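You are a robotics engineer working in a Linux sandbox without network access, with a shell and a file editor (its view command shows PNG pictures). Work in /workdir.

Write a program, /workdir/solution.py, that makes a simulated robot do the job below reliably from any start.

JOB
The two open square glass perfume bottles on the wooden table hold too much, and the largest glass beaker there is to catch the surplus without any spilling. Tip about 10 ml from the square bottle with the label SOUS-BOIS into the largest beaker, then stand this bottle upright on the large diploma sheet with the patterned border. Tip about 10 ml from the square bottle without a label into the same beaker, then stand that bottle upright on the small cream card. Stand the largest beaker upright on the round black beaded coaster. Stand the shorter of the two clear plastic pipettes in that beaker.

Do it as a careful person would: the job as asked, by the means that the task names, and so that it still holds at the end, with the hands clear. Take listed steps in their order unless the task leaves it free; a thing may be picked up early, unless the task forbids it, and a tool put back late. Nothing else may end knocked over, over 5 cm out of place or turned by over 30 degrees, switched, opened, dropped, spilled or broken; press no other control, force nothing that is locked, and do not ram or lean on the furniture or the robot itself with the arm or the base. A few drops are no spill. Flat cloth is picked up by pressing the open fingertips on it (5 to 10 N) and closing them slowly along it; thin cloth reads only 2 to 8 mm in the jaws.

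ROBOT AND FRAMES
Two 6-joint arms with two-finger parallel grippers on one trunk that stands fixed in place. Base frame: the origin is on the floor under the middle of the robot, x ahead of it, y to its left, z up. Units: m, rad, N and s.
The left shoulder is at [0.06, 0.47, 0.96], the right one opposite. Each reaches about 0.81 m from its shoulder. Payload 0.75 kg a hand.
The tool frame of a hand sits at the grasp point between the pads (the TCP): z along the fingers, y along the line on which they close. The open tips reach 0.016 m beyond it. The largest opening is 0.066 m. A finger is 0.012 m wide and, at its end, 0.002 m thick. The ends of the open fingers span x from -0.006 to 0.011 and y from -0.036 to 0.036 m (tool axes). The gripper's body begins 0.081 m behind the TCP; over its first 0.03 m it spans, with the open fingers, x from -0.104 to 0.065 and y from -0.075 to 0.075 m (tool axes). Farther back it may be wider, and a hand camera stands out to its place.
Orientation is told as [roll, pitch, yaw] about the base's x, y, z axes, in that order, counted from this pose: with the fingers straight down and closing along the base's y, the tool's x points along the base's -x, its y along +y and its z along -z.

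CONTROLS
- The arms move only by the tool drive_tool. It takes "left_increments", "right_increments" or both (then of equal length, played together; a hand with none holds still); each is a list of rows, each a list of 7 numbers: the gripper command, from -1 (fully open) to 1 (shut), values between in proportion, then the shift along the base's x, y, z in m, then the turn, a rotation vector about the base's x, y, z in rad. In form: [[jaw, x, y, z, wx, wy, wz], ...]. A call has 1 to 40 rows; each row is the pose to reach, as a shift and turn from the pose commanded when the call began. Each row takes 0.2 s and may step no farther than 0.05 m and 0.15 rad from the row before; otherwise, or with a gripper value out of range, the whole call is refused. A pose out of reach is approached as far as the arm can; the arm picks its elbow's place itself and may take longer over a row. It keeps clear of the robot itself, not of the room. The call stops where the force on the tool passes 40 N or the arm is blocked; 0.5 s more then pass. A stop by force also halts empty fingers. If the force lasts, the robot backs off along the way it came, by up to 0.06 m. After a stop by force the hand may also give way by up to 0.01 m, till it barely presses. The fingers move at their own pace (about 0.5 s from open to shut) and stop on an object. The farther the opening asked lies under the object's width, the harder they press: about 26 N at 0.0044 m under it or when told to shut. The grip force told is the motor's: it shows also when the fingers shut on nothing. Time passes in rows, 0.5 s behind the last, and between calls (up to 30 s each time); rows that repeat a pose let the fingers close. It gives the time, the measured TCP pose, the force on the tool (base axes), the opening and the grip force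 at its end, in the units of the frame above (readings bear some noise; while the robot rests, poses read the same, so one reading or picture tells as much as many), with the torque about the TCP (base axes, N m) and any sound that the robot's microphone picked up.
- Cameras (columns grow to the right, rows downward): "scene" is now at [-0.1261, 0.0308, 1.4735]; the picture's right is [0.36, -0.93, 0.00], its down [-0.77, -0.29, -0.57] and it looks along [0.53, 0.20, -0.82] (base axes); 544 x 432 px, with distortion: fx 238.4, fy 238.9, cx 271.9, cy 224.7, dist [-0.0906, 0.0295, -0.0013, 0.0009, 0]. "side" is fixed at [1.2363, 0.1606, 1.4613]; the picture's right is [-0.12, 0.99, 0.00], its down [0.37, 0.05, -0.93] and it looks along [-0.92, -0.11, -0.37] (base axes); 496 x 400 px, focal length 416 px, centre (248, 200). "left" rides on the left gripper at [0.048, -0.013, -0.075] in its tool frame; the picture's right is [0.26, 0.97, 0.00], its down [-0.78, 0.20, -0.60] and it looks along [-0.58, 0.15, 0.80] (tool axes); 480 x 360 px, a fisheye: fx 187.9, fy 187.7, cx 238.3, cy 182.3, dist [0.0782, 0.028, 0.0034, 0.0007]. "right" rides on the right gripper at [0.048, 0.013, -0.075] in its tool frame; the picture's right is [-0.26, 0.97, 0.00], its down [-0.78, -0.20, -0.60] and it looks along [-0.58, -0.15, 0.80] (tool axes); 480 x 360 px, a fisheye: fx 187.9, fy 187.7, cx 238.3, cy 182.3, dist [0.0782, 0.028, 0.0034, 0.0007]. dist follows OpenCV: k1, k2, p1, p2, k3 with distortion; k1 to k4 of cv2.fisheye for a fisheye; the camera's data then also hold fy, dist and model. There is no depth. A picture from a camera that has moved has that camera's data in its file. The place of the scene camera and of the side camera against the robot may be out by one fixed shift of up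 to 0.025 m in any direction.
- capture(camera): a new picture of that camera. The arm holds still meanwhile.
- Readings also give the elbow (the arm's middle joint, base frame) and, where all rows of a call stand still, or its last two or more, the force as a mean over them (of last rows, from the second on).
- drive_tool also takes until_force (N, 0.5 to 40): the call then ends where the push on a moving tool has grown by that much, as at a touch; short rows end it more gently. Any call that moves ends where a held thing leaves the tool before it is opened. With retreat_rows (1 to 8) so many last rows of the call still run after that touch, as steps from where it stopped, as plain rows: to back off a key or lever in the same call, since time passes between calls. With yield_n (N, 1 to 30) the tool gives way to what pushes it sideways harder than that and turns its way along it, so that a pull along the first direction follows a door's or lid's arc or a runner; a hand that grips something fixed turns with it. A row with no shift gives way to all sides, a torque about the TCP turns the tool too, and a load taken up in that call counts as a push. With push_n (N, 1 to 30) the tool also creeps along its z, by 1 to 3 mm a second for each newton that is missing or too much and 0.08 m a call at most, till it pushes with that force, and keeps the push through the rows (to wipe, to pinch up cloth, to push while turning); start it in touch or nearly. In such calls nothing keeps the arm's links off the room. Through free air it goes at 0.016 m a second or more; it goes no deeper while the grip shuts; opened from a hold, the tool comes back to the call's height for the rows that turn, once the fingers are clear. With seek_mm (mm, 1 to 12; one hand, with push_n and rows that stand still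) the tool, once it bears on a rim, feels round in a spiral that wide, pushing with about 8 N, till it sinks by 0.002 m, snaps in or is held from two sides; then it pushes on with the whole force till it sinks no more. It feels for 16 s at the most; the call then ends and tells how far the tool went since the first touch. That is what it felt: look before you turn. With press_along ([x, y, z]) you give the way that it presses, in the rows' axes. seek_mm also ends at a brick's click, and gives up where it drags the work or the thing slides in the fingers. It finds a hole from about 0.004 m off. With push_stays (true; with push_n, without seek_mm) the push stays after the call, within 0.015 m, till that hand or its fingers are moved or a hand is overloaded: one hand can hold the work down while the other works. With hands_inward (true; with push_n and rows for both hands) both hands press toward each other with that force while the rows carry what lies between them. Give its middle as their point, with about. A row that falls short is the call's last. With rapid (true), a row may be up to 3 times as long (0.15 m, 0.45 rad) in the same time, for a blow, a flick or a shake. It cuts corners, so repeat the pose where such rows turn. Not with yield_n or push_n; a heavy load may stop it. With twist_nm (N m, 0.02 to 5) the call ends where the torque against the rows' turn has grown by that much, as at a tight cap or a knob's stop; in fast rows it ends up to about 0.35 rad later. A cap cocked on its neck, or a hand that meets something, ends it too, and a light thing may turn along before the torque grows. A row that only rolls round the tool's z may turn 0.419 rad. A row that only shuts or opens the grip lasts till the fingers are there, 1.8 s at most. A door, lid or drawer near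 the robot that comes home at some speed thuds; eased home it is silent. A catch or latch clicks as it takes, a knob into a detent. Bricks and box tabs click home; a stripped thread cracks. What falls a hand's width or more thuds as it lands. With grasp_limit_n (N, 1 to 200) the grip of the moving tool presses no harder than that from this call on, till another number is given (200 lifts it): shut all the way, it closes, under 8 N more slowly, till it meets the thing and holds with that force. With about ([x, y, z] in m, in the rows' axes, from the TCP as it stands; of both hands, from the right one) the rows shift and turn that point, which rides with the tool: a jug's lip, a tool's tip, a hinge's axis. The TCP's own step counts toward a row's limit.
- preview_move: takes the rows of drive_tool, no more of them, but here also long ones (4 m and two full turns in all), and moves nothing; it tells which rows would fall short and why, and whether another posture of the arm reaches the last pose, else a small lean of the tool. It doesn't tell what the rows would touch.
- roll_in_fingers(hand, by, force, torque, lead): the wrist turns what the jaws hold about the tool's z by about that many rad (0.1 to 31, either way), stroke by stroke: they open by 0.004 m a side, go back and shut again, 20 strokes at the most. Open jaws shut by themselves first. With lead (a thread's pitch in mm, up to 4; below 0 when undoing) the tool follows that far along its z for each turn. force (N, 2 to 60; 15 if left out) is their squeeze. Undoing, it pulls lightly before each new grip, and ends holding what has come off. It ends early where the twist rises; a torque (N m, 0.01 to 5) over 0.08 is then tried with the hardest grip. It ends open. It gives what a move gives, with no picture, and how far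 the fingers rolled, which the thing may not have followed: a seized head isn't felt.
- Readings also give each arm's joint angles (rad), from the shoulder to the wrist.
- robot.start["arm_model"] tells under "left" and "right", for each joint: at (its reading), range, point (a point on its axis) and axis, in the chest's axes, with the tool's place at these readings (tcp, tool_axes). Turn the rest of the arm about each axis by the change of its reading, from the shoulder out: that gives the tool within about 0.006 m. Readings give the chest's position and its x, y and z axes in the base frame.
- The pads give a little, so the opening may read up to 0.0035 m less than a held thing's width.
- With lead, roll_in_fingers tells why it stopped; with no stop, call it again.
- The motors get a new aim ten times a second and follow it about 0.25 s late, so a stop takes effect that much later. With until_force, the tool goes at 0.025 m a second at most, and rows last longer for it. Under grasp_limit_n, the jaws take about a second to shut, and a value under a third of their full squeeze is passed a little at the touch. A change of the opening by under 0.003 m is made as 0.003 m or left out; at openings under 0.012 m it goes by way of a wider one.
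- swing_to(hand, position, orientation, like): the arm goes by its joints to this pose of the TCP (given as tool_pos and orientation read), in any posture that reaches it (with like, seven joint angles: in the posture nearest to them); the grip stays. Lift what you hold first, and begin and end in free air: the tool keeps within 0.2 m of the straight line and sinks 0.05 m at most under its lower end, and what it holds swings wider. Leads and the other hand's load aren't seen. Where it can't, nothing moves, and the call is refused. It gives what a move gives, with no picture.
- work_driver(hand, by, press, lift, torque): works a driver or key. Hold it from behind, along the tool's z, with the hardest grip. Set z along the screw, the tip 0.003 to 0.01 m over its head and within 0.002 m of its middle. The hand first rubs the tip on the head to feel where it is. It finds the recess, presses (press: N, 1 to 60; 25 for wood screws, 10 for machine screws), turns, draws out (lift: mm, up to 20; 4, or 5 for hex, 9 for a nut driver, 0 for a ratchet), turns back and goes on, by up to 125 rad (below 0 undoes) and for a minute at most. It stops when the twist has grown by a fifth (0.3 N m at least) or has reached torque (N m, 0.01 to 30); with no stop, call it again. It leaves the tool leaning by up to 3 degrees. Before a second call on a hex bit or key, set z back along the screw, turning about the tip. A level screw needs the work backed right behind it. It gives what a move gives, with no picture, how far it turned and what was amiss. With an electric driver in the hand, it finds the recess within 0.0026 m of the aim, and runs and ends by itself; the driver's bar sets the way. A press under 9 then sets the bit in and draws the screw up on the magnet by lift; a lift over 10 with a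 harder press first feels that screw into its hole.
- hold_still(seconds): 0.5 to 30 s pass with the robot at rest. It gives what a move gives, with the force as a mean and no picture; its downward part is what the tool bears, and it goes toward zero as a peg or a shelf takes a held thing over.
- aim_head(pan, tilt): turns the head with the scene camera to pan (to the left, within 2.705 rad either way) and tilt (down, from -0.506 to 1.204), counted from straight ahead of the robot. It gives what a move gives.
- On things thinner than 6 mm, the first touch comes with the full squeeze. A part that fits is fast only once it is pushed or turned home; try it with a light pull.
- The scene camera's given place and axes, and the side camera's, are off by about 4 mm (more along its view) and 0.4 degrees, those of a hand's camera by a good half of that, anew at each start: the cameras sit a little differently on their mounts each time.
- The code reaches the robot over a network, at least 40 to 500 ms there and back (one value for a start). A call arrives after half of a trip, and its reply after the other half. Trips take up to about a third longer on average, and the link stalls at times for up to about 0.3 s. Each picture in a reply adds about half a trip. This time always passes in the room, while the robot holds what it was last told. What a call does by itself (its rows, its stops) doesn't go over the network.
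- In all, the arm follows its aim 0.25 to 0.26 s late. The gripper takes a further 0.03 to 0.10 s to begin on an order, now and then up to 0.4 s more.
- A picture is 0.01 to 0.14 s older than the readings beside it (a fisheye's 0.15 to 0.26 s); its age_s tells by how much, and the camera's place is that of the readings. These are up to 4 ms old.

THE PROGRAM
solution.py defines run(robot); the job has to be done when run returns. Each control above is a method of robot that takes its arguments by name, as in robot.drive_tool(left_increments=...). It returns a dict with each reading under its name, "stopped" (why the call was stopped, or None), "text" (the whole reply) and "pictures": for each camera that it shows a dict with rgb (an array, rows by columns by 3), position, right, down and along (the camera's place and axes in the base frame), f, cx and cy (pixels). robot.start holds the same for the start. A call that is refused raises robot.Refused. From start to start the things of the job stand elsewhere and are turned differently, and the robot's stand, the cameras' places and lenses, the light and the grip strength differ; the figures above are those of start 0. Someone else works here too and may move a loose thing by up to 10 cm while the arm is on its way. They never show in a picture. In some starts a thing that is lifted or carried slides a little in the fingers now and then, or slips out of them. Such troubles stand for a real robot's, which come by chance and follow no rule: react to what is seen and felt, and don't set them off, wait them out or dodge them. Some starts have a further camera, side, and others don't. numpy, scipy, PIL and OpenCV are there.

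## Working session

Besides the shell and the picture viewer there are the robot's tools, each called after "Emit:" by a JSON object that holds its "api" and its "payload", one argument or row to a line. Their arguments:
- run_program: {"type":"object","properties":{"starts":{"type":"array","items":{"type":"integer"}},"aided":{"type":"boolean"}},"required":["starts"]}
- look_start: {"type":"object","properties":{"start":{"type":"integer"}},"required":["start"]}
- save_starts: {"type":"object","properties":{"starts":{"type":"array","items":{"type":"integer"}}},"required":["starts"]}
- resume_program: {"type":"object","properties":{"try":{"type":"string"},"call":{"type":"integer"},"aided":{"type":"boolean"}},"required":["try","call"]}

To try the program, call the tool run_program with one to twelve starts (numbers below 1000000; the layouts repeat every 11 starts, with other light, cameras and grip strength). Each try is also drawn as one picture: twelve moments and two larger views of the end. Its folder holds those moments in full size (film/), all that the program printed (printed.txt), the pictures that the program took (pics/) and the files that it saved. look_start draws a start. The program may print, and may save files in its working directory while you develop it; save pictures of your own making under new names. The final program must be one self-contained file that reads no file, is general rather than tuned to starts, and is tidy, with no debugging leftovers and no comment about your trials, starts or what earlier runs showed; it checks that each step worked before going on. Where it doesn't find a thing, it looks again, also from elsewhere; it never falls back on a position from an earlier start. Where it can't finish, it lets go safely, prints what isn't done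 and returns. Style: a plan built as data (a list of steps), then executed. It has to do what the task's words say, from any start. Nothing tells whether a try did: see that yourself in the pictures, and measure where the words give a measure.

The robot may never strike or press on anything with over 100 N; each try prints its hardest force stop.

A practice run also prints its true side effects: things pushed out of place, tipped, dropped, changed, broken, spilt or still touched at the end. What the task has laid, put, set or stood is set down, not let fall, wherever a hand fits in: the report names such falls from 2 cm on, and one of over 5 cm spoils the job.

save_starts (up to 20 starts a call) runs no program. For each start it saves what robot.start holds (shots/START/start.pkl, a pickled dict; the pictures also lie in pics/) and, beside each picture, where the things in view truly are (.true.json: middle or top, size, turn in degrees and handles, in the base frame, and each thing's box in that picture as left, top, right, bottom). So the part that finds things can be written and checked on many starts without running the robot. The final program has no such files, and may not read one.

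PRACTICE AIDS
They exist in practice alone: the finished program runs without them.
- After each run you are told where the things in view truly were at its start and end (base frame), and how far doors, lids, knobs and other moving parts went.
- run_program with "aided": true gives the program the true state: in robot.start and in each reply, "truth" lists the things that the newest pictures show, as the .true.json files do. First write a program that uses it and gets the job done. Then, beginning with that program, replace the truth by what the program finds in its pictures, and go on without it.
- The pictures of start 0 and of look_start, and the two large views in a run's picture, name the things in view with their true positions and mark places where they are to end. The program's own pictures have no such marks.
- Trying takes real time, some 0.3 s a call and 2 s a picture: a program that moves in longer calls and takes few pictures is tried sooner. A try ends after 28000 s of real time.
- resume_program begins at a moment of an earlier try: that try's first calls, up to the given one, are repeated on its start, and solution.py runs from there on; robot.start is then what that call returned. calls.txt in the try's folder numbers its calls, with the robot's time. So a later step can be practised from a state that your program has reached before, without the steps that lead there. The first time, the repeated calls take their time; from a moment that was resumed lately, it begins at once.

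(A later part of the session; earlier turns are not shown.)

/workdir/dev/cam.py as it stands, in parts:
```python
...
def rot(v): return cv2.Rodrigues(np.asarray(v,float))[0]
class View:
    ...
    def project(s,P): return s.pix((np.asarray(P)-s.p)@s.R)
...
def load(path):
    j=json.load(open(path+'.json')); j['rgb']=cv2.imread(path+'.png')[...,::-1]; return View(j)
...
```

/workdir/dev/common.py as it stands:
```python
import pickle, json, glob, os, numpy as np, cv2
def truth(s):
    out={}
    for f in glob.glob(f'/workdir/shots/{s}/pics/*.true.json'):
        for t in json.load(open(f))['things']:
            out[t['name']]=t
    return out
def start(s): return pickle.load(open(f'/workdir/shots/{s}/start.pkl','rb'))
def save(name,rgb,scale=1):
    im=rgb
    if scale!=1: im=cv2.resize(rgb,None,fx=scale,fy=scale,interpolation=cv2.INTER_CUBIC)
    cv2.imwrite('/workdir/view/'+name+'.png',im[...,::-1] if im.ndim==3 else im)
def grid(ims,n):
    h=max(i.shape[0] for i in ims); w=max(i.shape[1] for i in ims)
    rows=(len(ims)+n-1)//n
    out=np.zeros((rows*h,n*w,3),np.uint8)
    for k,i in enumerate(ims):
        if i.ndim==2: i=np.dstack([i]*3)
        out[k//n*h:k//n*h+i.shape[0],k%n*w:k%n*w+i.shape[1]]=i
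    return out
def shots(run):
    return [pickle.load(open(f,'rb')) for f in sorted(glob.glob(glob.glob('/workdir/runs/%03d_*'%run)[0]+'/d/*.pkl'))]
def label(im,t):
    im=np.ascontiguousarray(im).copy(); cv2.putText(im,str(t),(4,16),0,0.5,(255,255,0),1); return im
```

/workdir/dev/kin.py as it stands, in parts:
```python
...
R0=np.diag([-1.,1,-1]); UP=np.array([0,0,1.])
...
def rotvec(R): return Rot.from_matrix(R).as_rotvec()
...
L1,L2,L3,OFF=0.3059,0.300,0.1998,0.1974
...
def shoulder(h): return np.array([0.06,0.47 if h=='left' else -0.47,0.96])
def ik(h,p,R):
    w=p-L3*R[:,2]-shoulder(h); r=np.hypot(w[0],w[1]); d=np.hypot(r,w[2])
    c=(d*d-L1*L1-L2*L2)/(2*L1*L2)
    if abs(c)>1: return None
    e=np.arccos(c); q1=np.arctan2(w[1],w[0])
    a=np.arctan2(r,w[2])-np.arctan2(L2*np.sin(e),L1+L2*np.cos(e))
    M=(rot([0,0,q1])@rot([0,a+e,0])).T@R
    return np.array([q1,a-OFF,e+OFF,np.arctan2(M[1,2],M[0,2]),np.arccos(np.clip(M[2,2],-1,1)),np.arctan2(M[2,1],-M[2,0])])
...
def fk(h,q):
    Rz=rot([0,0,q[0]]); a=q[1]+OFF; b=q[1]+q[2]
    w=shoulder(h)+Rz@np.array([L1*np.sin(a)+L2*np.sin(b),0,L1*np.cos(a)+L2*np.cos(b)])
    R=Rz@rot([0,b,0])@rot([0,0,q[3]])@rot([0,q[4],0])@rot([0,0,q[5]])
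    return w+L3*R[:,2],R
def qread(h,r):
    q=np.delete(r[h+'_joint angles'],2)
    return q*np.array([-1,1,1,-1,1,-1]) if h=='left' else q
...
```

```bash
cd /workdir/dev; sed -i "s#def shots(run):#def shots(run,st='*'):#; s#'/workdir/runs/%03d_\*'%run#'/workdir/runs/%03d_start%s'%(run,st)#" common.py; cat > t_fric.py <<'EOF'
from common import *
from kin import *
np.set_printoptions(precision=1,suppress=True,linewidth=200)
for st in (0,1,6,8):
  for h in ('left','right'):
    S=[s for s in shots(5,st) if s['cam']==h]
    qc=np.array([ik(h,*s['cmd'][h]) for s in S]); qr=np.array([qread(h,s['r']) for s in S])
    fe=np.array([fk(h,q)[0]-s['r'][h+'_tool_pos'] for q,s in zip(qr,S)])*1000
    e=(qr-qc)[1:]*1000; dq=np.diff(qc,axis=0)
    print(st,h,'fk err',fe.mean(0),fe.std(0))
    print('   up  ',np.array([e[dq[:,j]>0.08,j].mean() for j in range(6)]),np.array([e[dq[:,j]>0.08,j].std() for j in range(6)]))
    print('   down',np.array([e[dq[:,j]<-0.08,j].mean() for j in range(6)]),np.array([e[dq[:,j]<-0.08,j].std() for j in range(6)]))
    if st==0 and h=='right':
        for a,b,c in zip(e,dq,qc[1:]): print(a,(b*100).round(),c)
EOF
python3 t_fric.py
```

```text
0 left fk err [ 0.3 -0.1 -0. ] [0.3 0.3 0.4]
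   up   [-5.4 -2.8 -6.1 -9.7 -1.3 -1.3] [ 4.6  6.9  8.2 12.1 12.1 13. ]
   down [ 0.9 24.2  8.6  5.9  9.   2.1] [ 3.8  3.4 14.1 14.7 10.9 13.2]
0 right fk err [ 0.3  0.2 -0.3] [0.2 0.2 0.4]
   up   [ -2.4   3.3 -10.  -13.7  -0.7  -2. ] [ 3.3  9.6 10.  12.7 14.4  7.4]
   down [ 5.6 41.4  8.9  5.6 10.9  5.1] [ 4.   5.8 18.4 11.1 12.   8.4]
[-2.9 39.6  9.   2.2 -6.2  7.1] [ 14. -11.  -9.  15.  52. -85.] [ 0.9  0.3  0.9  0.1  1.7 -0.4]
[ 0.7  0.8 -2.6 -2.4  5.7  2.4] [  2.   4.  22. -70. -51. 148.] [ 0.9  0.3  1.1 -0.6  1.2  1.1]
[  2.4   0.4  17.3  -0.4 -12.5  -1.5] [ -12.   15.  -30.   69.   19. -163.] [ 0.8  0.5  0.8  0.1  1.3 -0.6]
[ -2.3  -0.3   5.4  -3.9 -13.2  -7. ] [ 4.  3.  2.  3. 21. 65.] [0.9 0.5 0.8 0.1 1.6 0.1]
[-1.3 36.7  2.5 -5.  -2.   6.9] [ 16. -27.  60.   5. -87. -13.] [ 1.   0.2  1.4  0.1  0.7 -0. ]
[  3.9  35.    0.8  -6.  -12.3   3.8] [-13. -13.  15.  18.  14. -24.] [ 0.9  0.1  1.5  0.3  0.8 -0.3]
[-5.  -0.4 17.2  6.  -4.9  1.9] [ 12.  30. -52.   2.  43. -80.] [ 1.   0.4  1.   0.3  1.3 -1.1]
[-1.8 35.2 -6.5  6.3  3.5 -5.6] [  9. -44.  42. -61. -18. 132.] [ 1.1 -0.   1.4 -0.3  1.1  0.3]
[  2.1  -4.4  20.6   1.7 -10.2  -5.5] [  2.  28. -19. -41.  23.  57.] [ 1.1  0.2  1.3 -0.7  1.3  0.8]
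[  5.8 -11.1  41.2 -10.  -13.8   6.7] [ -9.  33. -59.  51.   5. -25.] [ 1.   0.6  0.7 -0.2  1.4  0.6]
[ 2.2 45.5 -3.  -3.7  4.9  0.8] [ 15.  -6.  25. -52. -11.  31.] [ 1.2  0.5  0.9 -0.7  1.2  0.9]
[ 11.6  42.  -13.9 -28.8   8.3  11. ] [-50. -32.  20. 120.  -1.  44.] [0.7 0.2 1.1 0.5 1.2 1.3]
[  2.2  13.8 -13.4  -6.8  32.8   2.7] [ 30.  26. -32. -70. -19. 103.] [ 1.   0.5  0.8 -0.2  1.   2.3]
[  1.9  50.3 -19.1 -28.5  20.5  21.7] [  6. -14.  26.  47. -27. -49.] [1.  0.3 1.1 0.3 0.8 1.9]
[  9.8  42.1 -25.7 -30.7  11.6  28.3] [-24. -40.  55.  32.  15.  -8.] [ 0.8 -0.1  1.6  0.6  0.9  1.8]
[ -4.8   5.8  -1.   22.5  10.5 -11.3] [  47.   25.  -24. -118.   10. -344.] [ 1.3  0.2  1.4 -0.6  1.  -1.7]
[  0.2  19.  -19.5  -7.2  31.3  10.1] [ -64.   38.  -63.  113.   10. -128.] [ 0.6  0.5  0.7  0.5  1.1 -2.9]
[ -8.1  50.4 -22.8  21.5  13.5 -15.1] [ 24. -29.  38. -69.   3.  85.] [ 0.9  0.2  1.1 -0.2  1.1 -2.1]
1 left fk err [ 0.1 -0.4 -0.2] [0.3 0.2 0.4]
   up   [ -6.5   0.5 -13.3  -4.5   9.7  -8.2] [ 3.9  5.3  7.3 12.  10.3  9. ]
   down [ 1.1 36.2  8.6 14.8 11.2  4.5] [ 2.8  7.6 10.3 13.5  8.4 12.5]
1 right fk err [ 0.3  0.2 -0.1] [0.2 0.2 0.3]
   up   [-1.3 -1.  -6.2 -1.2  2.4 -4.2] [ 3.   7.1  6.5  8.7 10.1  7.9]
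   down [ 2.5 23.6  7.5  4.2 13.6  5. ] [ 4.7  5.5  9.7  9.5 13.8  9.5]
6 left fk err [ 0.2 -0.3 -0.2] [0.3 0.2 0.5]
   up   [ -3.5   1.7 -10.4  -5.1  -8.4  -5.4] [ 1.7  9.3  8.6  5.4 10.7  6.1]
   down [ 0.2 38.3 19.1  8.8 17.1  5. ] [ 3.6  5.7  9.1  8.3 15.2  6.4]
6 right fk err [ 0.4  0.2 -0.2] [0.3 0.3 0.4]
   up   [ -1.2  -2.9 -14.8  -8.2   5.    0.6] [ 3.7  7.6  9.9 13.8 12.4  7.3]
   down [ 6.1 35.5 12.6  2.3  7.6  4.8] [ 6.9  8.9 14.5 11.6 15.1 12.4]
8 left fk err [ 0.2 -0.3 -0.2] [0.4 0.3 0.4]
   up   [-6.5  3.8 -6.3 -3.7  0.4 -2.1] [7.  9.3 8.2 8.1 9.2 9.3]
   down [ 2.3 24.2  3.6  3.6 14.7  9.9] [ 4.3  7.6 17.7 14.1 14.6 12. ]
8 right fk err [ 0.2  0.4 -0.3] [0.3 0.2 0.4]
   up   [ -0.    5.1 -11.4 -12.1   2.2  -2.6] [ 3.3 11.9 11.7 14.3 16.9  6. ]
   down [ 4.8 39.4  1.3  3.5 11.8 11.2] [ 4.8  8.1 24.5  9.1 13.6 14.6]
```

```bash
cd /workdir/dev; cat > reg.py <<'EOF'
import numpy as np, cv2
from cam import *
from scipy.optimize import least_squares
def blur(a,s): return cv2.GaussianBlur(a,(0,0),s)
class Map:
    def __init__(s,x0,x1,y0,y1,z,res=0.001):
        s.o=np.array([x0,y0]); s.res=res; s.z=z
        X,Y=np.meshgrid(np.arange(x0,x1,res),np.arange(y0,y1,res),indexing='ij')
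        s.P=np.stack([X,Y,np.full_like(X,z)],-1).astype(np.float32)
        s.sum=np.zeros(X.shape,np.float32); s.w=np.zeros(X.shape,np.float32)
    def ortho(s,v,step=1):
        P=s.P[::step,::step]
        uv=v.project(P).astype(np.float32)
        h,w=v.rgb.shape[:2]
        g=v.rgb.astype(np.float32); L=np.log(g.mean(-1)+8)
        ok=(g[...,0]>70)&(g[...,0]>g[...,2]*0.9)&(g.max(-1)<252)
        ok=cv2.erode(cv2.morphologyEx(ok.astype(np.uint8),cv2.MORPH_CLOSE,np.ones((3,3),np.uint8)),np.ones((5,5),np.uint8),borderValue=0)
        d=np.linalg.norm(P-v.p,axis=-1); gsd=d/v.f[0]*np.sqrt(d/(v.p[2]-s.z))
        m=cv2.remap(ok,uv[...,0],uv[...,1],cv2.INTER_NEAREST)*((P-v.p)@v.R[:,2]>0.2*d)*(gsd<0.006)
        o=cv2.remap(L,uv[...,0],uv[...,1],cv2.INTER_CUBIC)
        return o,m.astype(np.float32),gsd
    def grain(s,o,m,fine,coarse):
        lo=blur(o*m,coarse)/(blur(m,coarse)+1e-4); hp=blur((o-lo)*m,fine)
        return np.tanh(hp/np.sqrt(blur(hp*hp,coarse*1.5)/(blur(m,coarse*1.5)+1e-4)+0.008**2)*0.7)*m
    def add(s,v):
        o,m,gsd=s.ortho(v); w=m*(0.002/np.maximum(gsd,0.001))**2
        s.sum+=w*s.grain(o,m,0.8,5); s.w+=w
    def surfaces(s,v,reach,half=12,stride=12):
        o,m,gsd=s.ortho(v); a=s.grain(o,m,1.2,5)[::2,::2]; m=m[::2,::2]
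        b=blur(s.sum/(s.w+1e-6),0.9)[::2,::2]; bp=cv2.copyMakeBorder(b,reach,reach,reach,reach,cv2.BORDER_CONSTANT,value=0)
        cov=cv2.blur(m*(s.w[::2,::2]>0),(2*half,2*half)); out=[]; pts=[]
        for i in range(half,a.shape[0]-half,stride):
            for j in range(half,a.shape[1]-half,stride):
                if cov[i,j]>0.7:
                    t=a[i-half:i+half+1,j-half:j+half+1]; win=bp[i-half:i+half+1+2*reach,j-half:j+half+1+2*reach]
                    c=cv2.matchTemplate(win,t,cv2.TM_CCORR); e=cv2.boxFilter(win*win,-1,t.shape,normalize=False)[half:-half,half:-half]
                    out.append(c/np.sqrt((t*t).sum()*(e+10))); pts.append(s.P[2*i,2*j])
        return np.array(pts,float).reshape(-1,3),np.array(out)
    def hit(s,p,D): return p[:2]+D[...,:2]*((s.z-p[2])/np.minimum(D[...,2:],-1e-3))
    def coarse(s,v,span=8,reach=36):
        P,C=s.surfaces(v,reach)
        if len(P)<4: return 0
        D=P-v.p; g=np.radians(np.arange(-span,span+.1,0.5)); gz=np.radians(np.arange(-span,span+.1,1.))
        W=np.stack(np.meshgrid(g,g,gz),-1).reshape(-1,3); Rs=Rot.from_rotvec(W).as_matrix().astype(np.float32)
        sc=np.zeros(len(W))
        for k in range(len(P)):
            c=cv2.dilate(np.maximum(C[k],0)**2,np.ones((3,3),np.uint8)); c=np.pad(c-c.mean(),1)
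            ij=np.clip(np.rint((s.hit(v.p,Rs@D[k].astype(np.float32))-P[k,:2])/0.002).astype(int)+reach+1,0,2*reach+2)
            sc+=c[ij[:,0],ij[:,1]]
        b=sc.argmax(); v.R=Rs[b].astype(float)@v.R
        return (sc[b]-sc.mean())/sc.std()
    def fine(s,v,reach,sp=0.01,sr=0.05):
        P,C=s.surfaces(v,reach,stride=10); A=[];Q=[];Wt=[]
        for p,c in zip(P,C):
            i,j=np.unravel_index(c.argmax(),c.shape)
            if c[i,j]<0.35 or min(i,j)<1 or max(i,j)>2*reach-1: continue
            n=c[i-1:i+2,j-1:j+2].astype(float); g=np.array([n[2,1]-n[0,1],n[1,2]-n[1,0]])/2
            xy=(n[2,2]+n[0,0]-n[0,2]-n[2,0])/4; H=-np.array([[n[2,1]+n[0,1]-2*n[1,1],xy],[xy,n[1,2]+n[1,0]-2*n[1,1]]])
            if np.linalg.eigvalsh(H)[0]<0.005: continue
            d=np.clip(np.linalg.solve(H,g),-1,1)+[i-reach,j-reach]
            A.append(p-v.p); Q.append(p[:2]+d*0.002); Wt.append(np.linalg.cholesky(H*c[i,j]/(1.1-c[i,j])).T/0.0005)
        if len(A)<6: return 0,len(P),0
        A,Q,Wt=map(np.array,(A,Q,Wt))
        def res(x): return np.einsum('nij,nj->ni',Wt,s.hit(v.p+x[:3],A@rot(x[3:]).T)-Q)
        x=np.zeros(6)
        for sc in (8,4,2,1.5,1,1,1):
            r=res(x); J=np.stack([(res(x+e)-r)/1e-6 for e in np.eye(6)*1e-6],-1)
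            w=1/(1+(r*r).sum(1)/sc**2)**2
            H=np.einsum('n,nia,nib->ab',w,J,J); g=np.einsum('n,nia,ni->a',w,J,r)
            pr=np.array([sp]*3+[sr]*3)**-2.
            off=np.r_[v.p+x[:3]-v.p0,Rot.from_matrix(rot(x[3:])@v.R@v.R0.T).as_rotvec()]
            x-=np.linalg.solve(H+np.diag(pr),g+pr*off)
        r=np.linalg.norm(res(x),axis=1); v.p=v.p+x[:3]; v.R=rot(x[3:])@v.R
        v.cov=np.linalg.inv(H+np.diag(pr))
        return int((r<1).sum()),len(P),np.median(r)
EOF
cat > t_reg.py <<'EOF'
import sys,time
from common import *
from reg import *
np.set_printoptions(precision=1,suppress=True,linewidth=200)
st=int(sys.argv[1]); S=shots(5,st); T=truth(st); c=np.array(T['scent test card']['centre'])
M=Map(c[0]-0.21,c[0]+0.4,c[1]-0.25,c[1]+0.52,0.94)
sv=View(S[0]['pic']); M.add(sv)
V=[]
for s in S[2:]:
    v=View(s['pic']); t=time.time()
    z=M.coarse(v); f1=M.fine(v,6); f2=M.fine(v,3); f3=M.fine(v,3)
    print(s['cam'],'%.1f'%z,f1[:2],f3[:2],'%.2f'%f3[2],(v.p-v.p0)*1000,np.degrees(Rot.from_matrix(v.R@v.R0.T).as_rotvec()),np.degrees(Rot.from_matrix(v.R0.T@v.R).as_rotvec()),np.sqrt(np.diag(v.cov))*[1e3,1e3,1e3,57,57,57] if hasattr(v,'cov') else '','%.1fs'%(time.time()-t))
    V.append(v)
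a=M.sum/(M.w+1e-6)
for v in V: M.add(v)
b=M.sum/(M.w+1e-6)
save('a',np.clip(np.hstack([a[::-1,::-1],b[::-1,::-1]])*160+128,0,255).astype(np.uint8))
EOF
python3 t_reg.py 0
```

```text
left 13.8 (83, 103) (80, 104) 0.35 [-1.2  3.   8.2] [ 3.7 -2.   2.3] [-4.3  1.2 -1.8] [1.3 0.5 1.  0.1 0.2 0.1] 2.6s
left 15.0 (81, 115) (78, 116) 0.46 [-1.4  5.   5.5] [ 3.8 -0.1  3. ] [-2.9  3.8  0.6] [1.4 1.  0.6 0.2 0.3 0.1] 5.9s
left 18.9 (218, 291) (227, 296) 0.57 [-5.8 -0.9  3. ] [ 3.5 -2.7  2.7] [0.7 5.  1.3] [0.2 0.3 0.2 0.  0.1 0. ] 7.9s
left 18.5 (314, 398) (306, 403) 0.50 [-4.7  0.3  7. ] [ 1.4 -4.1  1.2] [-4.3  1.3  0.3] [0.2 0.2 0.2 0.  0.  0. ] 6.8s
left 18.4 (189, 236) (196, 242) 0.40 [-6.8  5.5  0.4] [ 4.8 -1.2  2.1] [-4.7  2.4 -1. ] [0.4 0.2 0.3 0.  0.1 0. ] 3.9s
left 20.2 (292, 449) (301, 446) 0.60 [-7.7  4.6  3.4] [ 4.8 -0.7  2.9] [1.3 5.5 0.8] [0.3 0.2 0.2 0.  0.  0. ] 5.5s
left 18.6 (253, 344) (267, 356) 0.55 [-5.1  0.8  2.6] [ 3.3 -2.2  2.5] [-2.8  3.5  1.5] [0.3 0.2 0.2 0.  0.1 0. ] 5.3s
left 11.9 (107, 165) (106, 170) 0.62 [-5.2 -2.   7.9] [ 2.  -3.9  1.1] [-4.4  1.2  0.1] [0.7 0.4 0.7 0.1 0.2 0.1] 2.9s
left 21.1 (250, 362) (257, 360) 0.60 [-5.   1.4  3. ] [ 3.4 -2.8  2.1] [-0.6  4.3  2.2] [0.2 0.2 0.3 0.  0.1 0. ] 4.5s
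left 18.5 (267, 405) (275, 412) 0.64 [-6.3  2.6  3.8] [ 4.6 -1.2  2.8] [0.7 5.3 1.2] [0.4 0.2 0.2 0.  0.1 0. ] 5.6s
left 20.6 (211, 295) (212, 298) 0.47 [-5.9  2.2 -0. ] [ 4.1 -2.7  1.8] [-4.2  3.1  0.3] [0.2 0.2 0.2 0.  0.  0. ] 4.4s
left 19.1 (221, 362) (239, 371) 0.56 [-5.3  2.7  0.5] [ 3.5 -1.8  1.2] [-1.   2.6  3. ] [0.2 0.2 0.2 0.  0.1 0. ] 5.2s
left 18.0 (113, 228) (127, 231) 0.65 [-9.4  1.2 -1.2] [3.4 0.3 0.2] [-1.3 -3.1 -1. ] [0.4 0.3 0.2 0.  0.1 0. ] 3.2s
left 11.6 (41, 58) (49, 67) 0.37 [-12.6  -1.3   7.2] [ 0.6 -2.7  1. ] [ 2.8 -0.7  0.7] [1.7 2.3 1.1 0.5 0.3 0.1] 1.8s
left 20.6 (225, 320) (240, 324) 0.52 [-5.4 -4.8 12.2] [ 2.4 -3.2  0.1] [2.2 2.1 2.6] [0.4 0.2 0.2 0.  0.1 0. ] 4.3s
left 17.7 (204, 325) (204, 324) 0.65 [-6.5 -4.9  7.9] [ 2.2 -1.5 -0.1] [ 1.7 -1.6  1.4] [0.4 0.3 0.3 0.1 0.1 0. ] 4.8s
left 17.6 (230, 305) (232, 305) 0.50 [-8.3  0.7 -3.2] [3.7 0.5 0.7] [-3.6 -1.3 -0.1] [0.3 0.3 0.2 0.  0.1 0. ] 4.1s
left 15.9 (250, 372) (269, 374) 0.58 [-9.9 -2.4 -6.2] [ 3.3  1.9 -0.2] [-3.6 -0.6  1.2] [0.3 0.2 0.1 0.  0.1 0. ] 5.1s
left 17.1 (210, 299) (218, 305) 0.55 [-9.   3.1  3.3] [ 2.7 -1.3  1.4] [-0.1 -2.9 -1.6] [0.5 0.4 0.2 0.1 0.1 0. ] 3.0s
right 22.9 (244, 365) (253, 370) 0.59 [-7.6  5.6  6. ] [ 1.5 -1.2 -0.2] [-1.4  0.7  1.1] [0.4 0.2 0.3 0.  0.  0. ] 3.7s
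right 23.0 (233, 409) (259, 411) 0.57 [-15.9   5.4   3.2] [ 1.5 -1.  -1. ] [-1.8 -0.8  0.4] [0.3 0.2 0.3 0.  0.  0. ] 4.3s
right 19.3 (107, 145) (112, 146) 0.47 [-6.9  5.9  7.7] [ 1.4 -0.9  0.6] [-0.4  1.   1.5] [0.6 0.4 0.7 0.1 0.1 0.1] 2.7s
right 20.9 (238, 376) (245, 375) 0.55 [-11.8   6.    4.4] [ 1.6 -0.8 -0.5] [-1.7 -0.6  0.2] [0.4 0.2 0.3 0.  0.1 0. ] 4.4s
right 16.1 (180, 303) (190, 304) 0.55 [-12.2   7.4   2.7] [ 1.5 -1.2 -0.6] [-1.8  0.3  0.7] [0.3 0.1 0.3 0.  0.  0. ] 3.4s
right 14.3 (138, 371) (146, 374) 0.67 [-14.    8.7   5.5] [ 1.8 -0.5 -0.5] [-1.8  0.2  0.8] [0.2 0.2 0.2 0.  0.  0. ] 4.4s
right 11.3 (67, 275) (133, 289) 0.60 [-13.4   7.5   4.1] [ 1.6 -0.8 -0.8] [-1.9 -0.1  0.5] [0.2 0.2 0.3 0.  0.  0. ] 4.0s
right 18.1 (115, 261) (119, 262) 0.62 [-19.    5.7   2.9] [ 1.5 -0.4 -1.1] [-1.3 -1.4 -0.2] [0.5 0.4 0.6 0.1 0.  0.1] 4.0s
right 20.2 (197, 383) (214, 383) 0.65 [-14.6   7.4   5. ] [ 1.9 -0.6  0.1] [-1.6  0.5  1.1] [0.2 0.2 0.3 0.  0.  0. ] 4.6s
right 20.3 (163, 290) (168, 295) 0.62 [-10.2   6.6   3. ] [ 1.7 -0.8  0.9] [-1.   1.1  1.4] [0.3 0.2 0.3 0.  0.  0. ] 3.4s
right 19.5 (247, 429) (251, 440) 0.65 [-10.9   8.5   4.2] [ 1.7 -1.1 -0.2] [-1.4  0.8  1.1] [0.2 0.2 0.2 0.  0.  0. ] 4.4s
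right 17.5 (169, 370) (193, 376) 0.65 [-10.1   8.6   3.2] [ 1.9 -0.5  0.9] [-0.7  1.1  1.6] [0.2 0.2 0.2 0.  0.  0. ] 4.3s
right 25.8 (271, 445) (266, 448) 0.68 [-7.6  4.7  7.3] [ 0.9 -1.  -1.2] [-0.3  1.2  1.2] [0.4 0.2 0.3 0.  0.  0. ] 4.9s
right 20.1 (262, 394) (273, 395) 0.59 [-7.9  3.1  9. ] [ 1.5 -0.7 -0. ] [1.4 0.4 0.9] [0.3 0.3 0.3 0.  0.1 0. ] 3.9s
right 25.5 (330, 562) (341, 561) 0.66 [-8.1  4.7  9. ] [ 1.6 -0.5 -0.7] [0.9 0.9 1.2] [0.2 0.2 0.2 0.  0.  0. ] 6.4s
right 28.7 (232, 395) (227, 394) 0.69 [-8.7  2.5  6.8] [ 1.1 -0.8 -1.3] [0.8 1.1 1.3] [0.3 0.2 0.4 0.  0.  0. ] 3.9s
right 22.2 (224, 410) (230, 420) 0.71 [-15.1   2.8   1.2] [ 1.7 -0.2  0.5] [-0.3 -1.7 -0.5] [0.3 0.2 0.3 0.  0.  0. ] 5.3s
right 24.7 (223, 420) (229, 421) 0.64 [-6.7  0.7  4.5] [ 0.9 -0.5 -0.9] [ 1.2 -0.7 -0. ] [0.5 0.2 0.4 0.  0.1 0. ] 5.8s
right 23.6 (220, 379) (235, 379) 0.70 [-10.9   0.5   4.5] [ 1.4 -0.8 -0.1] [ 0.3 -1.5 -0.6] [0.4 0.2 0.3 0.  0.1 0. ] 5.1s
```

View /workdir/view/a.png

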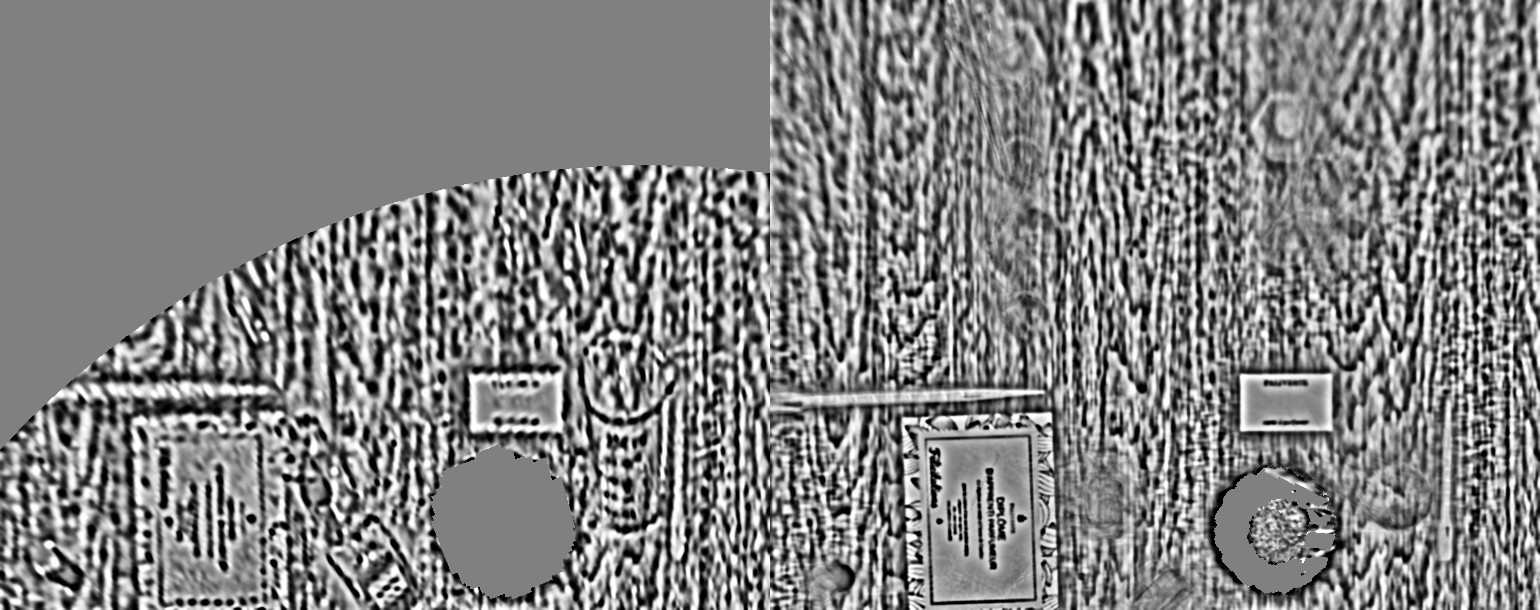

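```bash
cd /workdir/dev; mkdir -p cache; cat > t_reg2.py <<'EOF'
import sys,time
from common import *
from reg import *
for st in map(int,sys.argv[1:]):
    S=shots(5,st); T=truth(st); c=np.array(T['scent test card']['centre'])
    M=Map(c[0]-0.21,c[0]+0.3,c[1]-0.25,c[1]+0.52,0.94)
    sv=View(S[0]['pic']); M.add(sv)
    V=[]
    for s in S[2:]:
        v=View(s['pic']); z=M.coarse(v); f1=M.fine(v,6); f3=M.fine(v,3); v.q=f3; v.z=z; V.append(v)
    for v in V:
        if v.q[0]>60: M.add(v)
    for v in V: v.q=M.fine(v,3)
    print(st,[(round(v.z),v.q[0]) for v in V])
    pickle.dump([(v.p,v.R,v.q,getattr(v,'cov',None)) for v in V],open(f'cache/reg5_{st}.pkl','wb'))
EOF
export OMP_NUM_THREADS=1 OPENBLAS_NUM_THREADS=1; (python3 t_reg2.py 0 1 &  python3 t_reg2.py 6 8; wait)
```

```text
0 [(14, 195), (15, 235), (19, 341), (19, 512), (18, 281), (20, 459), (19, 479), (12, 353), (21, 455), (19, 477), (21, 397), (19, 411), (18, 181), (12, 56), (21, 475), (18, 366), (18, 384), (16, 461), (17, 429), (23, 374), (23, 320), (19, 220), (21, 373), (16, 305), (14, 235), (11, 173), (18, 162), (20, 299), (20, 249), (20, 380), (17, 239), (26, 428), (20, 437), (25, 518), (29, 362), (22, 320), (25, 390), (24, 374)]
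1 [(20, 457), (21, 480), (13, 296), (10, 393), (14, 369), (12, 324), (10, 457), (18, 470), (11, 486), (10, 326), (14, 449), (14, 315), (14, 94), (10, 352), (14, 112), (15, 349), (19, 651), (19, 292), (15, 310), (18, 403), (30, 304), (14, 325), (21, 336), (23, 400), (16, 142), (24, 387), (31, 271), (20, 286), (27, 350), (25, 350), (19, 188), (21, 328), (16, 329), (16, 238), (12, 396), (15, 331), (16, 217), (27, 430)]
6 [(28, 362), (22, 377), (26, 434), (28, 450), (26, 262), (28, 433), (26, 419), (25, 402), (22, 323), (24, 330), (30, 432), (26, 512), (16, 165), (15, 132), (19, 150), (18, 319), (23, 372), (20, 386), (26, 300), (12, 168), (13, 347), (20, 370), (17, 262), (22, 330), (23, 449), (21, 376), (14, 169), (25, 305), (25, 568), (14, 160), (18, 238), (24, 471), (25, 461), (26, 456), (17, 325), (24, 584), (12, 244), (19, 329)]
8 [(12, 331), (16, 354), (21, 351), (15, 285), (22, 370), (20, 298), (16, 203), (15, 351), (20, 156), (20, 434), (24, 387), (21, 336), (16, 96), (18, 251), (18, 171), (18, 449), (24, 648), (22, 602), (22, 324), (15, 312), (20, 347), (14, 349), (14, 275), (12, 285), (16, 187), (21, 295), (12, 54), (19, 387), (13, 115), (9, 212), (11, 264), (16, 234), (16, 381), (19, 226), (11, 331), (15, 313), (14, 269), (18, 329)]
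```

```bash
cd /workdir/dev; cat > t_model.py <<'EOF'
from common import *
from kin import *
from cam import View
from scipy.optimize import least_squares
np.set_printoptions(precision=1,suppress=True,linewidth=200)
def axes(h,q):
    Rz=rot([0,0,q[0]]); a=q[1]+OFF; b=q[1]+q[2]; s=shoulder(h)
    e=s+Rz@[L1*np.sin(a),0,L1*np.cos(a)]; R3=Rz@rot([0,b,0]); w=e+L2*R3[:,2]; R4=R3@rot([0,0,q[3]]); R=R4@rot([0,q[4],0])@rot([0,0,q[5]])
    return np.array([s,s,e,w,w,w]),np.array([UP,Rz[:,1],Rz[:,1],R3[:,2],R4[:,1],R[:,2]]),R
def grav(h,q):
    o,ax,R=axes(h,q); w=o[3]
    ms=[(1,(o[1]+o[2])/2,0.8),(2,o[2]+0.6*(w-o[2]),0.85),(5,w+R@[-0.012,0,0.085],0.9)]
    return np.array([sum(np.cross(c-o[j],[0,0,-9.81*m])@ax[j] for k,c,m in ms if k>=j) for j in range(6)])
for mode in ('off','off+g','off+g+bl'):
 print('=====',mode)
 for st in (0,1,6,8):
    S=shots(5,st)[2:]; G=pickle.load(open(f'cache/reg5_{st}.pkl','rb')); D=[]; prev={}
    for s,g in zip(S,G):
        h=s['cam']; v=View(s['pic']); r=s['r']; p=np.array(r[h+'_tool_pos']); R=Rot.from_euler('xyz',r[h+'_orientation']).as_matrix()@R0
        q=ik(h,p,R); dq=np.tanh((q-prev.get(h,ik(h,np.array([0.3,shoulder(h)[1],1.16]),R0)))/0.05); prev[h]=q
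        if g[2][0]>60: D.append((h,q,R.T@(v.p-p),R.T@v.R,g[0],g[1],grav(h,q),dq))
    def res(x,show=False):
        out=[]; W=x[:7]
        for h,q,cp,cR,p,R,gr,dq in D:
            y=x[7:31] if h=='left' else x[31:]
            qq=q+y[:6]+('g' in mode)*y[12:18]*gr/np.array([1,5,3,.5,.7,.1])+('bl' in mode)*y[18:24]*dq
            tp,tR=fk(h,qq); pp=tp+tR@(cp+y[6:9]); RR=tR@rot(y[9:12])@cR
            c=np.array([0.4,0,0.94]); Q=rot(W[3:6])
            out.append(np.r_[(c+Q@(pp-c)*(1+W[6])+W[:3]-p)/0.001,rotvec(Q@RR@R.T)/0.003])
        out=np.array(out)
        if show: return out
        pr=np.r_[[.02,.02,.003],[.003,.003,.01],.03,np.tile(np.r_[[.03]*6,[.003]*3,[.005]*3,[.02]*6,[.01]*6],2)]
        return np.r_[out.ravel(),x/pr]
    x=least_squares(res,np.zeros(55),x_scale=0.01,max_nfev=8).x; o=res(x,True)
    print(st,'rms mm',o[:,:3].std(0),'deg*10',o[:,3:].std(0)*1.72,'world',x[:7]*1000)
    for y in (x[7:31],x[31:]): print('     off',y[:6]*1000,'cam',y[6:12]*1000,'g',y[12:18]*1000,'bl',y[18:]*1000)
EOF
OMP_NUM_THREADS=1 python3 t_model.py
```

```text
===== off
0 rms mm [0.8 0.5 0.7] deg*10 [1.1 1.3 1.1] world [-9.6 -5.9  3.2 -3.8 -0.8 -6.7  9.9]
     off [-16.2   0.3   1.2  86.9   3.7 -44.4] cam [-0.6  1.6  0.7 -5.2  1.8 -1.3] g [ 0. -0. -0.  0.  0.  0.] bl [ 0. -0.  0. -0.  0.  0.]
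     off [ 10.6   5.   -9.4   0.5 -28.5  13.2] cam [-1.8  2.9  4.8 -1.4 -2.9 -0. ] g [0. 0. 0. 0. 0. 0.] bl [0. 0. 0. 0. 0. 0.]
1 rms mm [0.5 0.7 0.8] deg*10 [0.9 0.9 0.6] world [-13.    3.5  -2.7  -5.2   0.7   3.2  19.7]
     off [ 29.6  -7.8   2.  -61.3  31.   19.8] cam [-1.2  0.3  2.3 -1.9 -3.4  0.5] g [ 0.  0.  0. -0. -0.  0.] bl [ 0. -0.  0. -0.  0.  0.]
     off [ 22.8   2.7  -6.7 -29.2 -10.  -17.3] cam [-1.1 -0.6 -0.3 -5.1  0.2 -0.4] g [0. 0. 0. 0. 0. 0.] bl [0. 0. 0. 0. 0. 0.]
6 rms mm [0.6 0.6 0.8] deg*10 [1.2 1.4 1.2] world [ 8.6 -5.7 -2.3  2.2 -0.4 -8.8 12.6]
     off [ 15.4  -5.7  -1.2 -35.8  50.6 -25.6] cam [-0.1  2.8 -1.2 -0.9 -8.  -1.1] g [-0.  0.  0.  0. -0.  0.] bl [0. 0. 0. 0. 0. 0.]
     off [ -5.   -7.6  10.6  26.3  29.9 -74.3] cam [ 1.   0.2 -3.  -0.8  4.  -2. ] g [0. 0. 0. 0. 0. 0.] bl [0. 0. 0. 0. 0. 0.]
8 rms mm [0.5 0.9 0.9] deg*10 [1.5 1.3 1.7] world [20.   8.1  1.4 -1.2 -0.7 13.9 -1.9]
     off [-15.3  -0.8   0.    3.3 -19.1  71.6] cam [-0.2 -3.3  0.2  1.6 -5.4  2.5] g [-0. -0. -0. -0.  0. -0.] bl [-0. -0.  0. -0. -0.  0.]
     off [ -2.5   1.    1.5 -39.2  51.8   6. ] cam [-2.2  0.  -2.9 -1.  -2.2  0.1] g [0. 0. 0. 0. 0. 0.] bl [0. 0. 0. 0. 0. 0.]
===== off+g
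0 rms mm [0.7 0.5 0.7] deg*10 [1. 1. 1.] world [-8.9 -6.1  3.9 -3.6 -2.  -7.5  9.7]
     off [-16.2  -6.6  -6.9  87.2   5.  -45.3] cam [-0.7  1.6  1.1 -5.2  1.  -1.4] g [-0.   4.1  8.1  3.6 -2.3 -2.3] bl [-0. -0. -0. -0.  0. -0.]
     off [ 11.3   2.6 -15.    1.2 -28.3  13.4] cam [-1.8  2.9  5.1 -1.3 -3.1 -0. ] g [ 0.   1.2  5.   1.6 -0.8 -1.2] bl [0. 0. 0. 0. 0. 0.]
1 rms mm [0.5 0.6 0.8] deg*10 [0.9 0.7 0.7] world [-13.1   3.7  -3.   -5.1   1.    3.5  19.8]
     off [ 29.4  -5.2 -13.1 -61.1  35.1  20. ] cam [-1.2  0.2  2.1 -1.6 -3.2  0.5] g [-0.  -1.2  9.1 -0.  -7.1  1.3] bl [ 0.  0.  0. -0. -0. -0.]
     off [ 22.5   1.6   2.1 -29.7  -9.  -17.4] cam [-1.1 -0.6 -0.6 -4.5  0.6 -0.4] g [-0.   0.8 -5.9 -1.8 -2.7  1.5] bl [0. 0. 0. 0. 0. 0.]
6 rms mm [0.6 0.6 0.7] deg*10 [1.2 1.3 1.2] world [ 8.9 -5.5 -2.2  2.4 -0.6 -8.6 12.4]
     off [ 15.1  -6.9   9.1 -36.   50.1 -25.9] cam [-0.1  2.8 -1.  -0.9 -8.4 -1.1] g [ 0.   0.4 -6.7  1.4  1.5 -1.9] bl [ 0. -0.  0. -0.  0. -0.]
     off [ -4.9 -10.6   8.2  26.2  29.5 -74. ] cam [ 1.1  0.2 -3.  -0.9  4.1 -2. ] g [-0.   1.7  2.3 -0.1  1.5  0.5] bl [0. 0. 0. 0. 0. 0.]
8 rms mm [0.5 0.9 0.9] deg*10 [1.4 1.2 1.7] world [19.9  7.7  2.  -1.5 -0.8 13.5 -2.6]
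     off [-14.8  -3.3  -0.4   3.6 -19.4  71.7] cam [-0.1 -3.3  0.3  1.8 -5.7  2.5] g [0.  1.3 1.4 1.2 0.3 0.5] bl [ 0.  0. -0. -0. -0.  0.]
     off [ -2.5   1.3 -10.  -39.   49.6   5.7] cam [-2.2  0.1 -2.4 -0.8 -2.4  0.1] g [0.  0.  7.4 2.3 5.1 0.2] bl [0. 0. 0. 0. 0. 0.]
===== off+g+bl
0 rms mm [0.7 0.5 0.6] deg*10 [1.  1.  0.8] world [-8.5 -6.1  3.4 -3.2 -2.3 -7.3 10.9]
     off [-17.   -6.4  -1.8  86.5   5.7 -46. ] cam [-0.7  1.6  0.9 -4.6  0.9 -1.4] g [-0.   3.8  4.6  1.7 -4.2 -2.5] bl [-0.4 -0.2 -0.  -1.4 -1.3 -0.7]
     off [ 12.    5.5 -13.    0.6 -25.2  14.3] cam [-1.9  2.9  5.  -2.1 -2.8 -0. ] g [-0.  -0.3  2.4 -0.8 -2.7  0.5] bl [-0.2  0.6  0.3 -2.2 -1.  -1.6]
1 rms mm [0.4 0.5 0.8] deg*10 [0.8 0.6 0.7] world [-13.2   3.4  -3.   -5.6   1.1   3.5  20. ]
     off [ 29.7  -5.  -10.8 -60.8  34.5  20.2] cam [-1.2  0.2  2.1 -1.6 -3.2  0.6] g [-0.  -2.1  9.  -0.2 -7.1  0.9] bl [-0.2 -1.5 -2.8 -0.2 -0.1  0.5]
     off [ 22.4   1.1   0.1 -29.3  -8.9 -17.5] cam [-1.1 -0.7 -0.2 -4.5  0.8 -0.4] g [ 0.   1.4 -5.  -2.  -2.4  1.5] bl [ 0.5 -0.1  0.6  0.2  0.2  0.3]
6 rms mm [0.5 0.5 0.7] deg*10 [1.1 1.1 0.9] world [ 9.  -5.6 -2.6  2.6 -1.1 -9.2 13.1]
     off [ 15.3  -6.2   8.9 -36.2  51.8 -26.4] cam [-0.2  2.9 -1.  -1.5 -8.1 -1.1] g [-0.  -0.  -7.5 -0.9  0.5 -0.9] bl [ 0.1 -0.6 -1.2 -2.1 -1.5 -1.1]
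     off [ -4.7  -7.4   0.4  26.4  33.2 -73.9] cam [ 0.9  0.1 -2.7 -0.7  3.8 -2. ] g [-0.   0.   5.8 -1.2 -2.2  2.6] bl [-0.5 -0.9 -2.2 -1.  -1.5 -2.3]
8 rms mm [0.6 0.6 0.7] deg*10 [1.1 1.  1.1] world [20.3  8.   0.7 -0.5 -0.5 14.5  0.3]
     off [-15.3  -3.    2.4   2.1 -20.6  71.9] cam [-0.1 -3.2  0.4  1.1 -5.2  2.5] g [-0.   1.5 -1.6 -1.2  2.1 -0.5] bl [-1.  -2.7 -2.8 -2.4 -1.3 -2.5]
     off [ -0.7   1.9  -8.4 -40.7  51.7   7.9] cam [-2.3 -0.  -3.1 -1.7 -2.1  0.1] g [-0.   0.6  5.4 -1.   1.3  1.4] bl [-1.1 -2.2 -2.5 -2.8 -2.3 -2. ]
```

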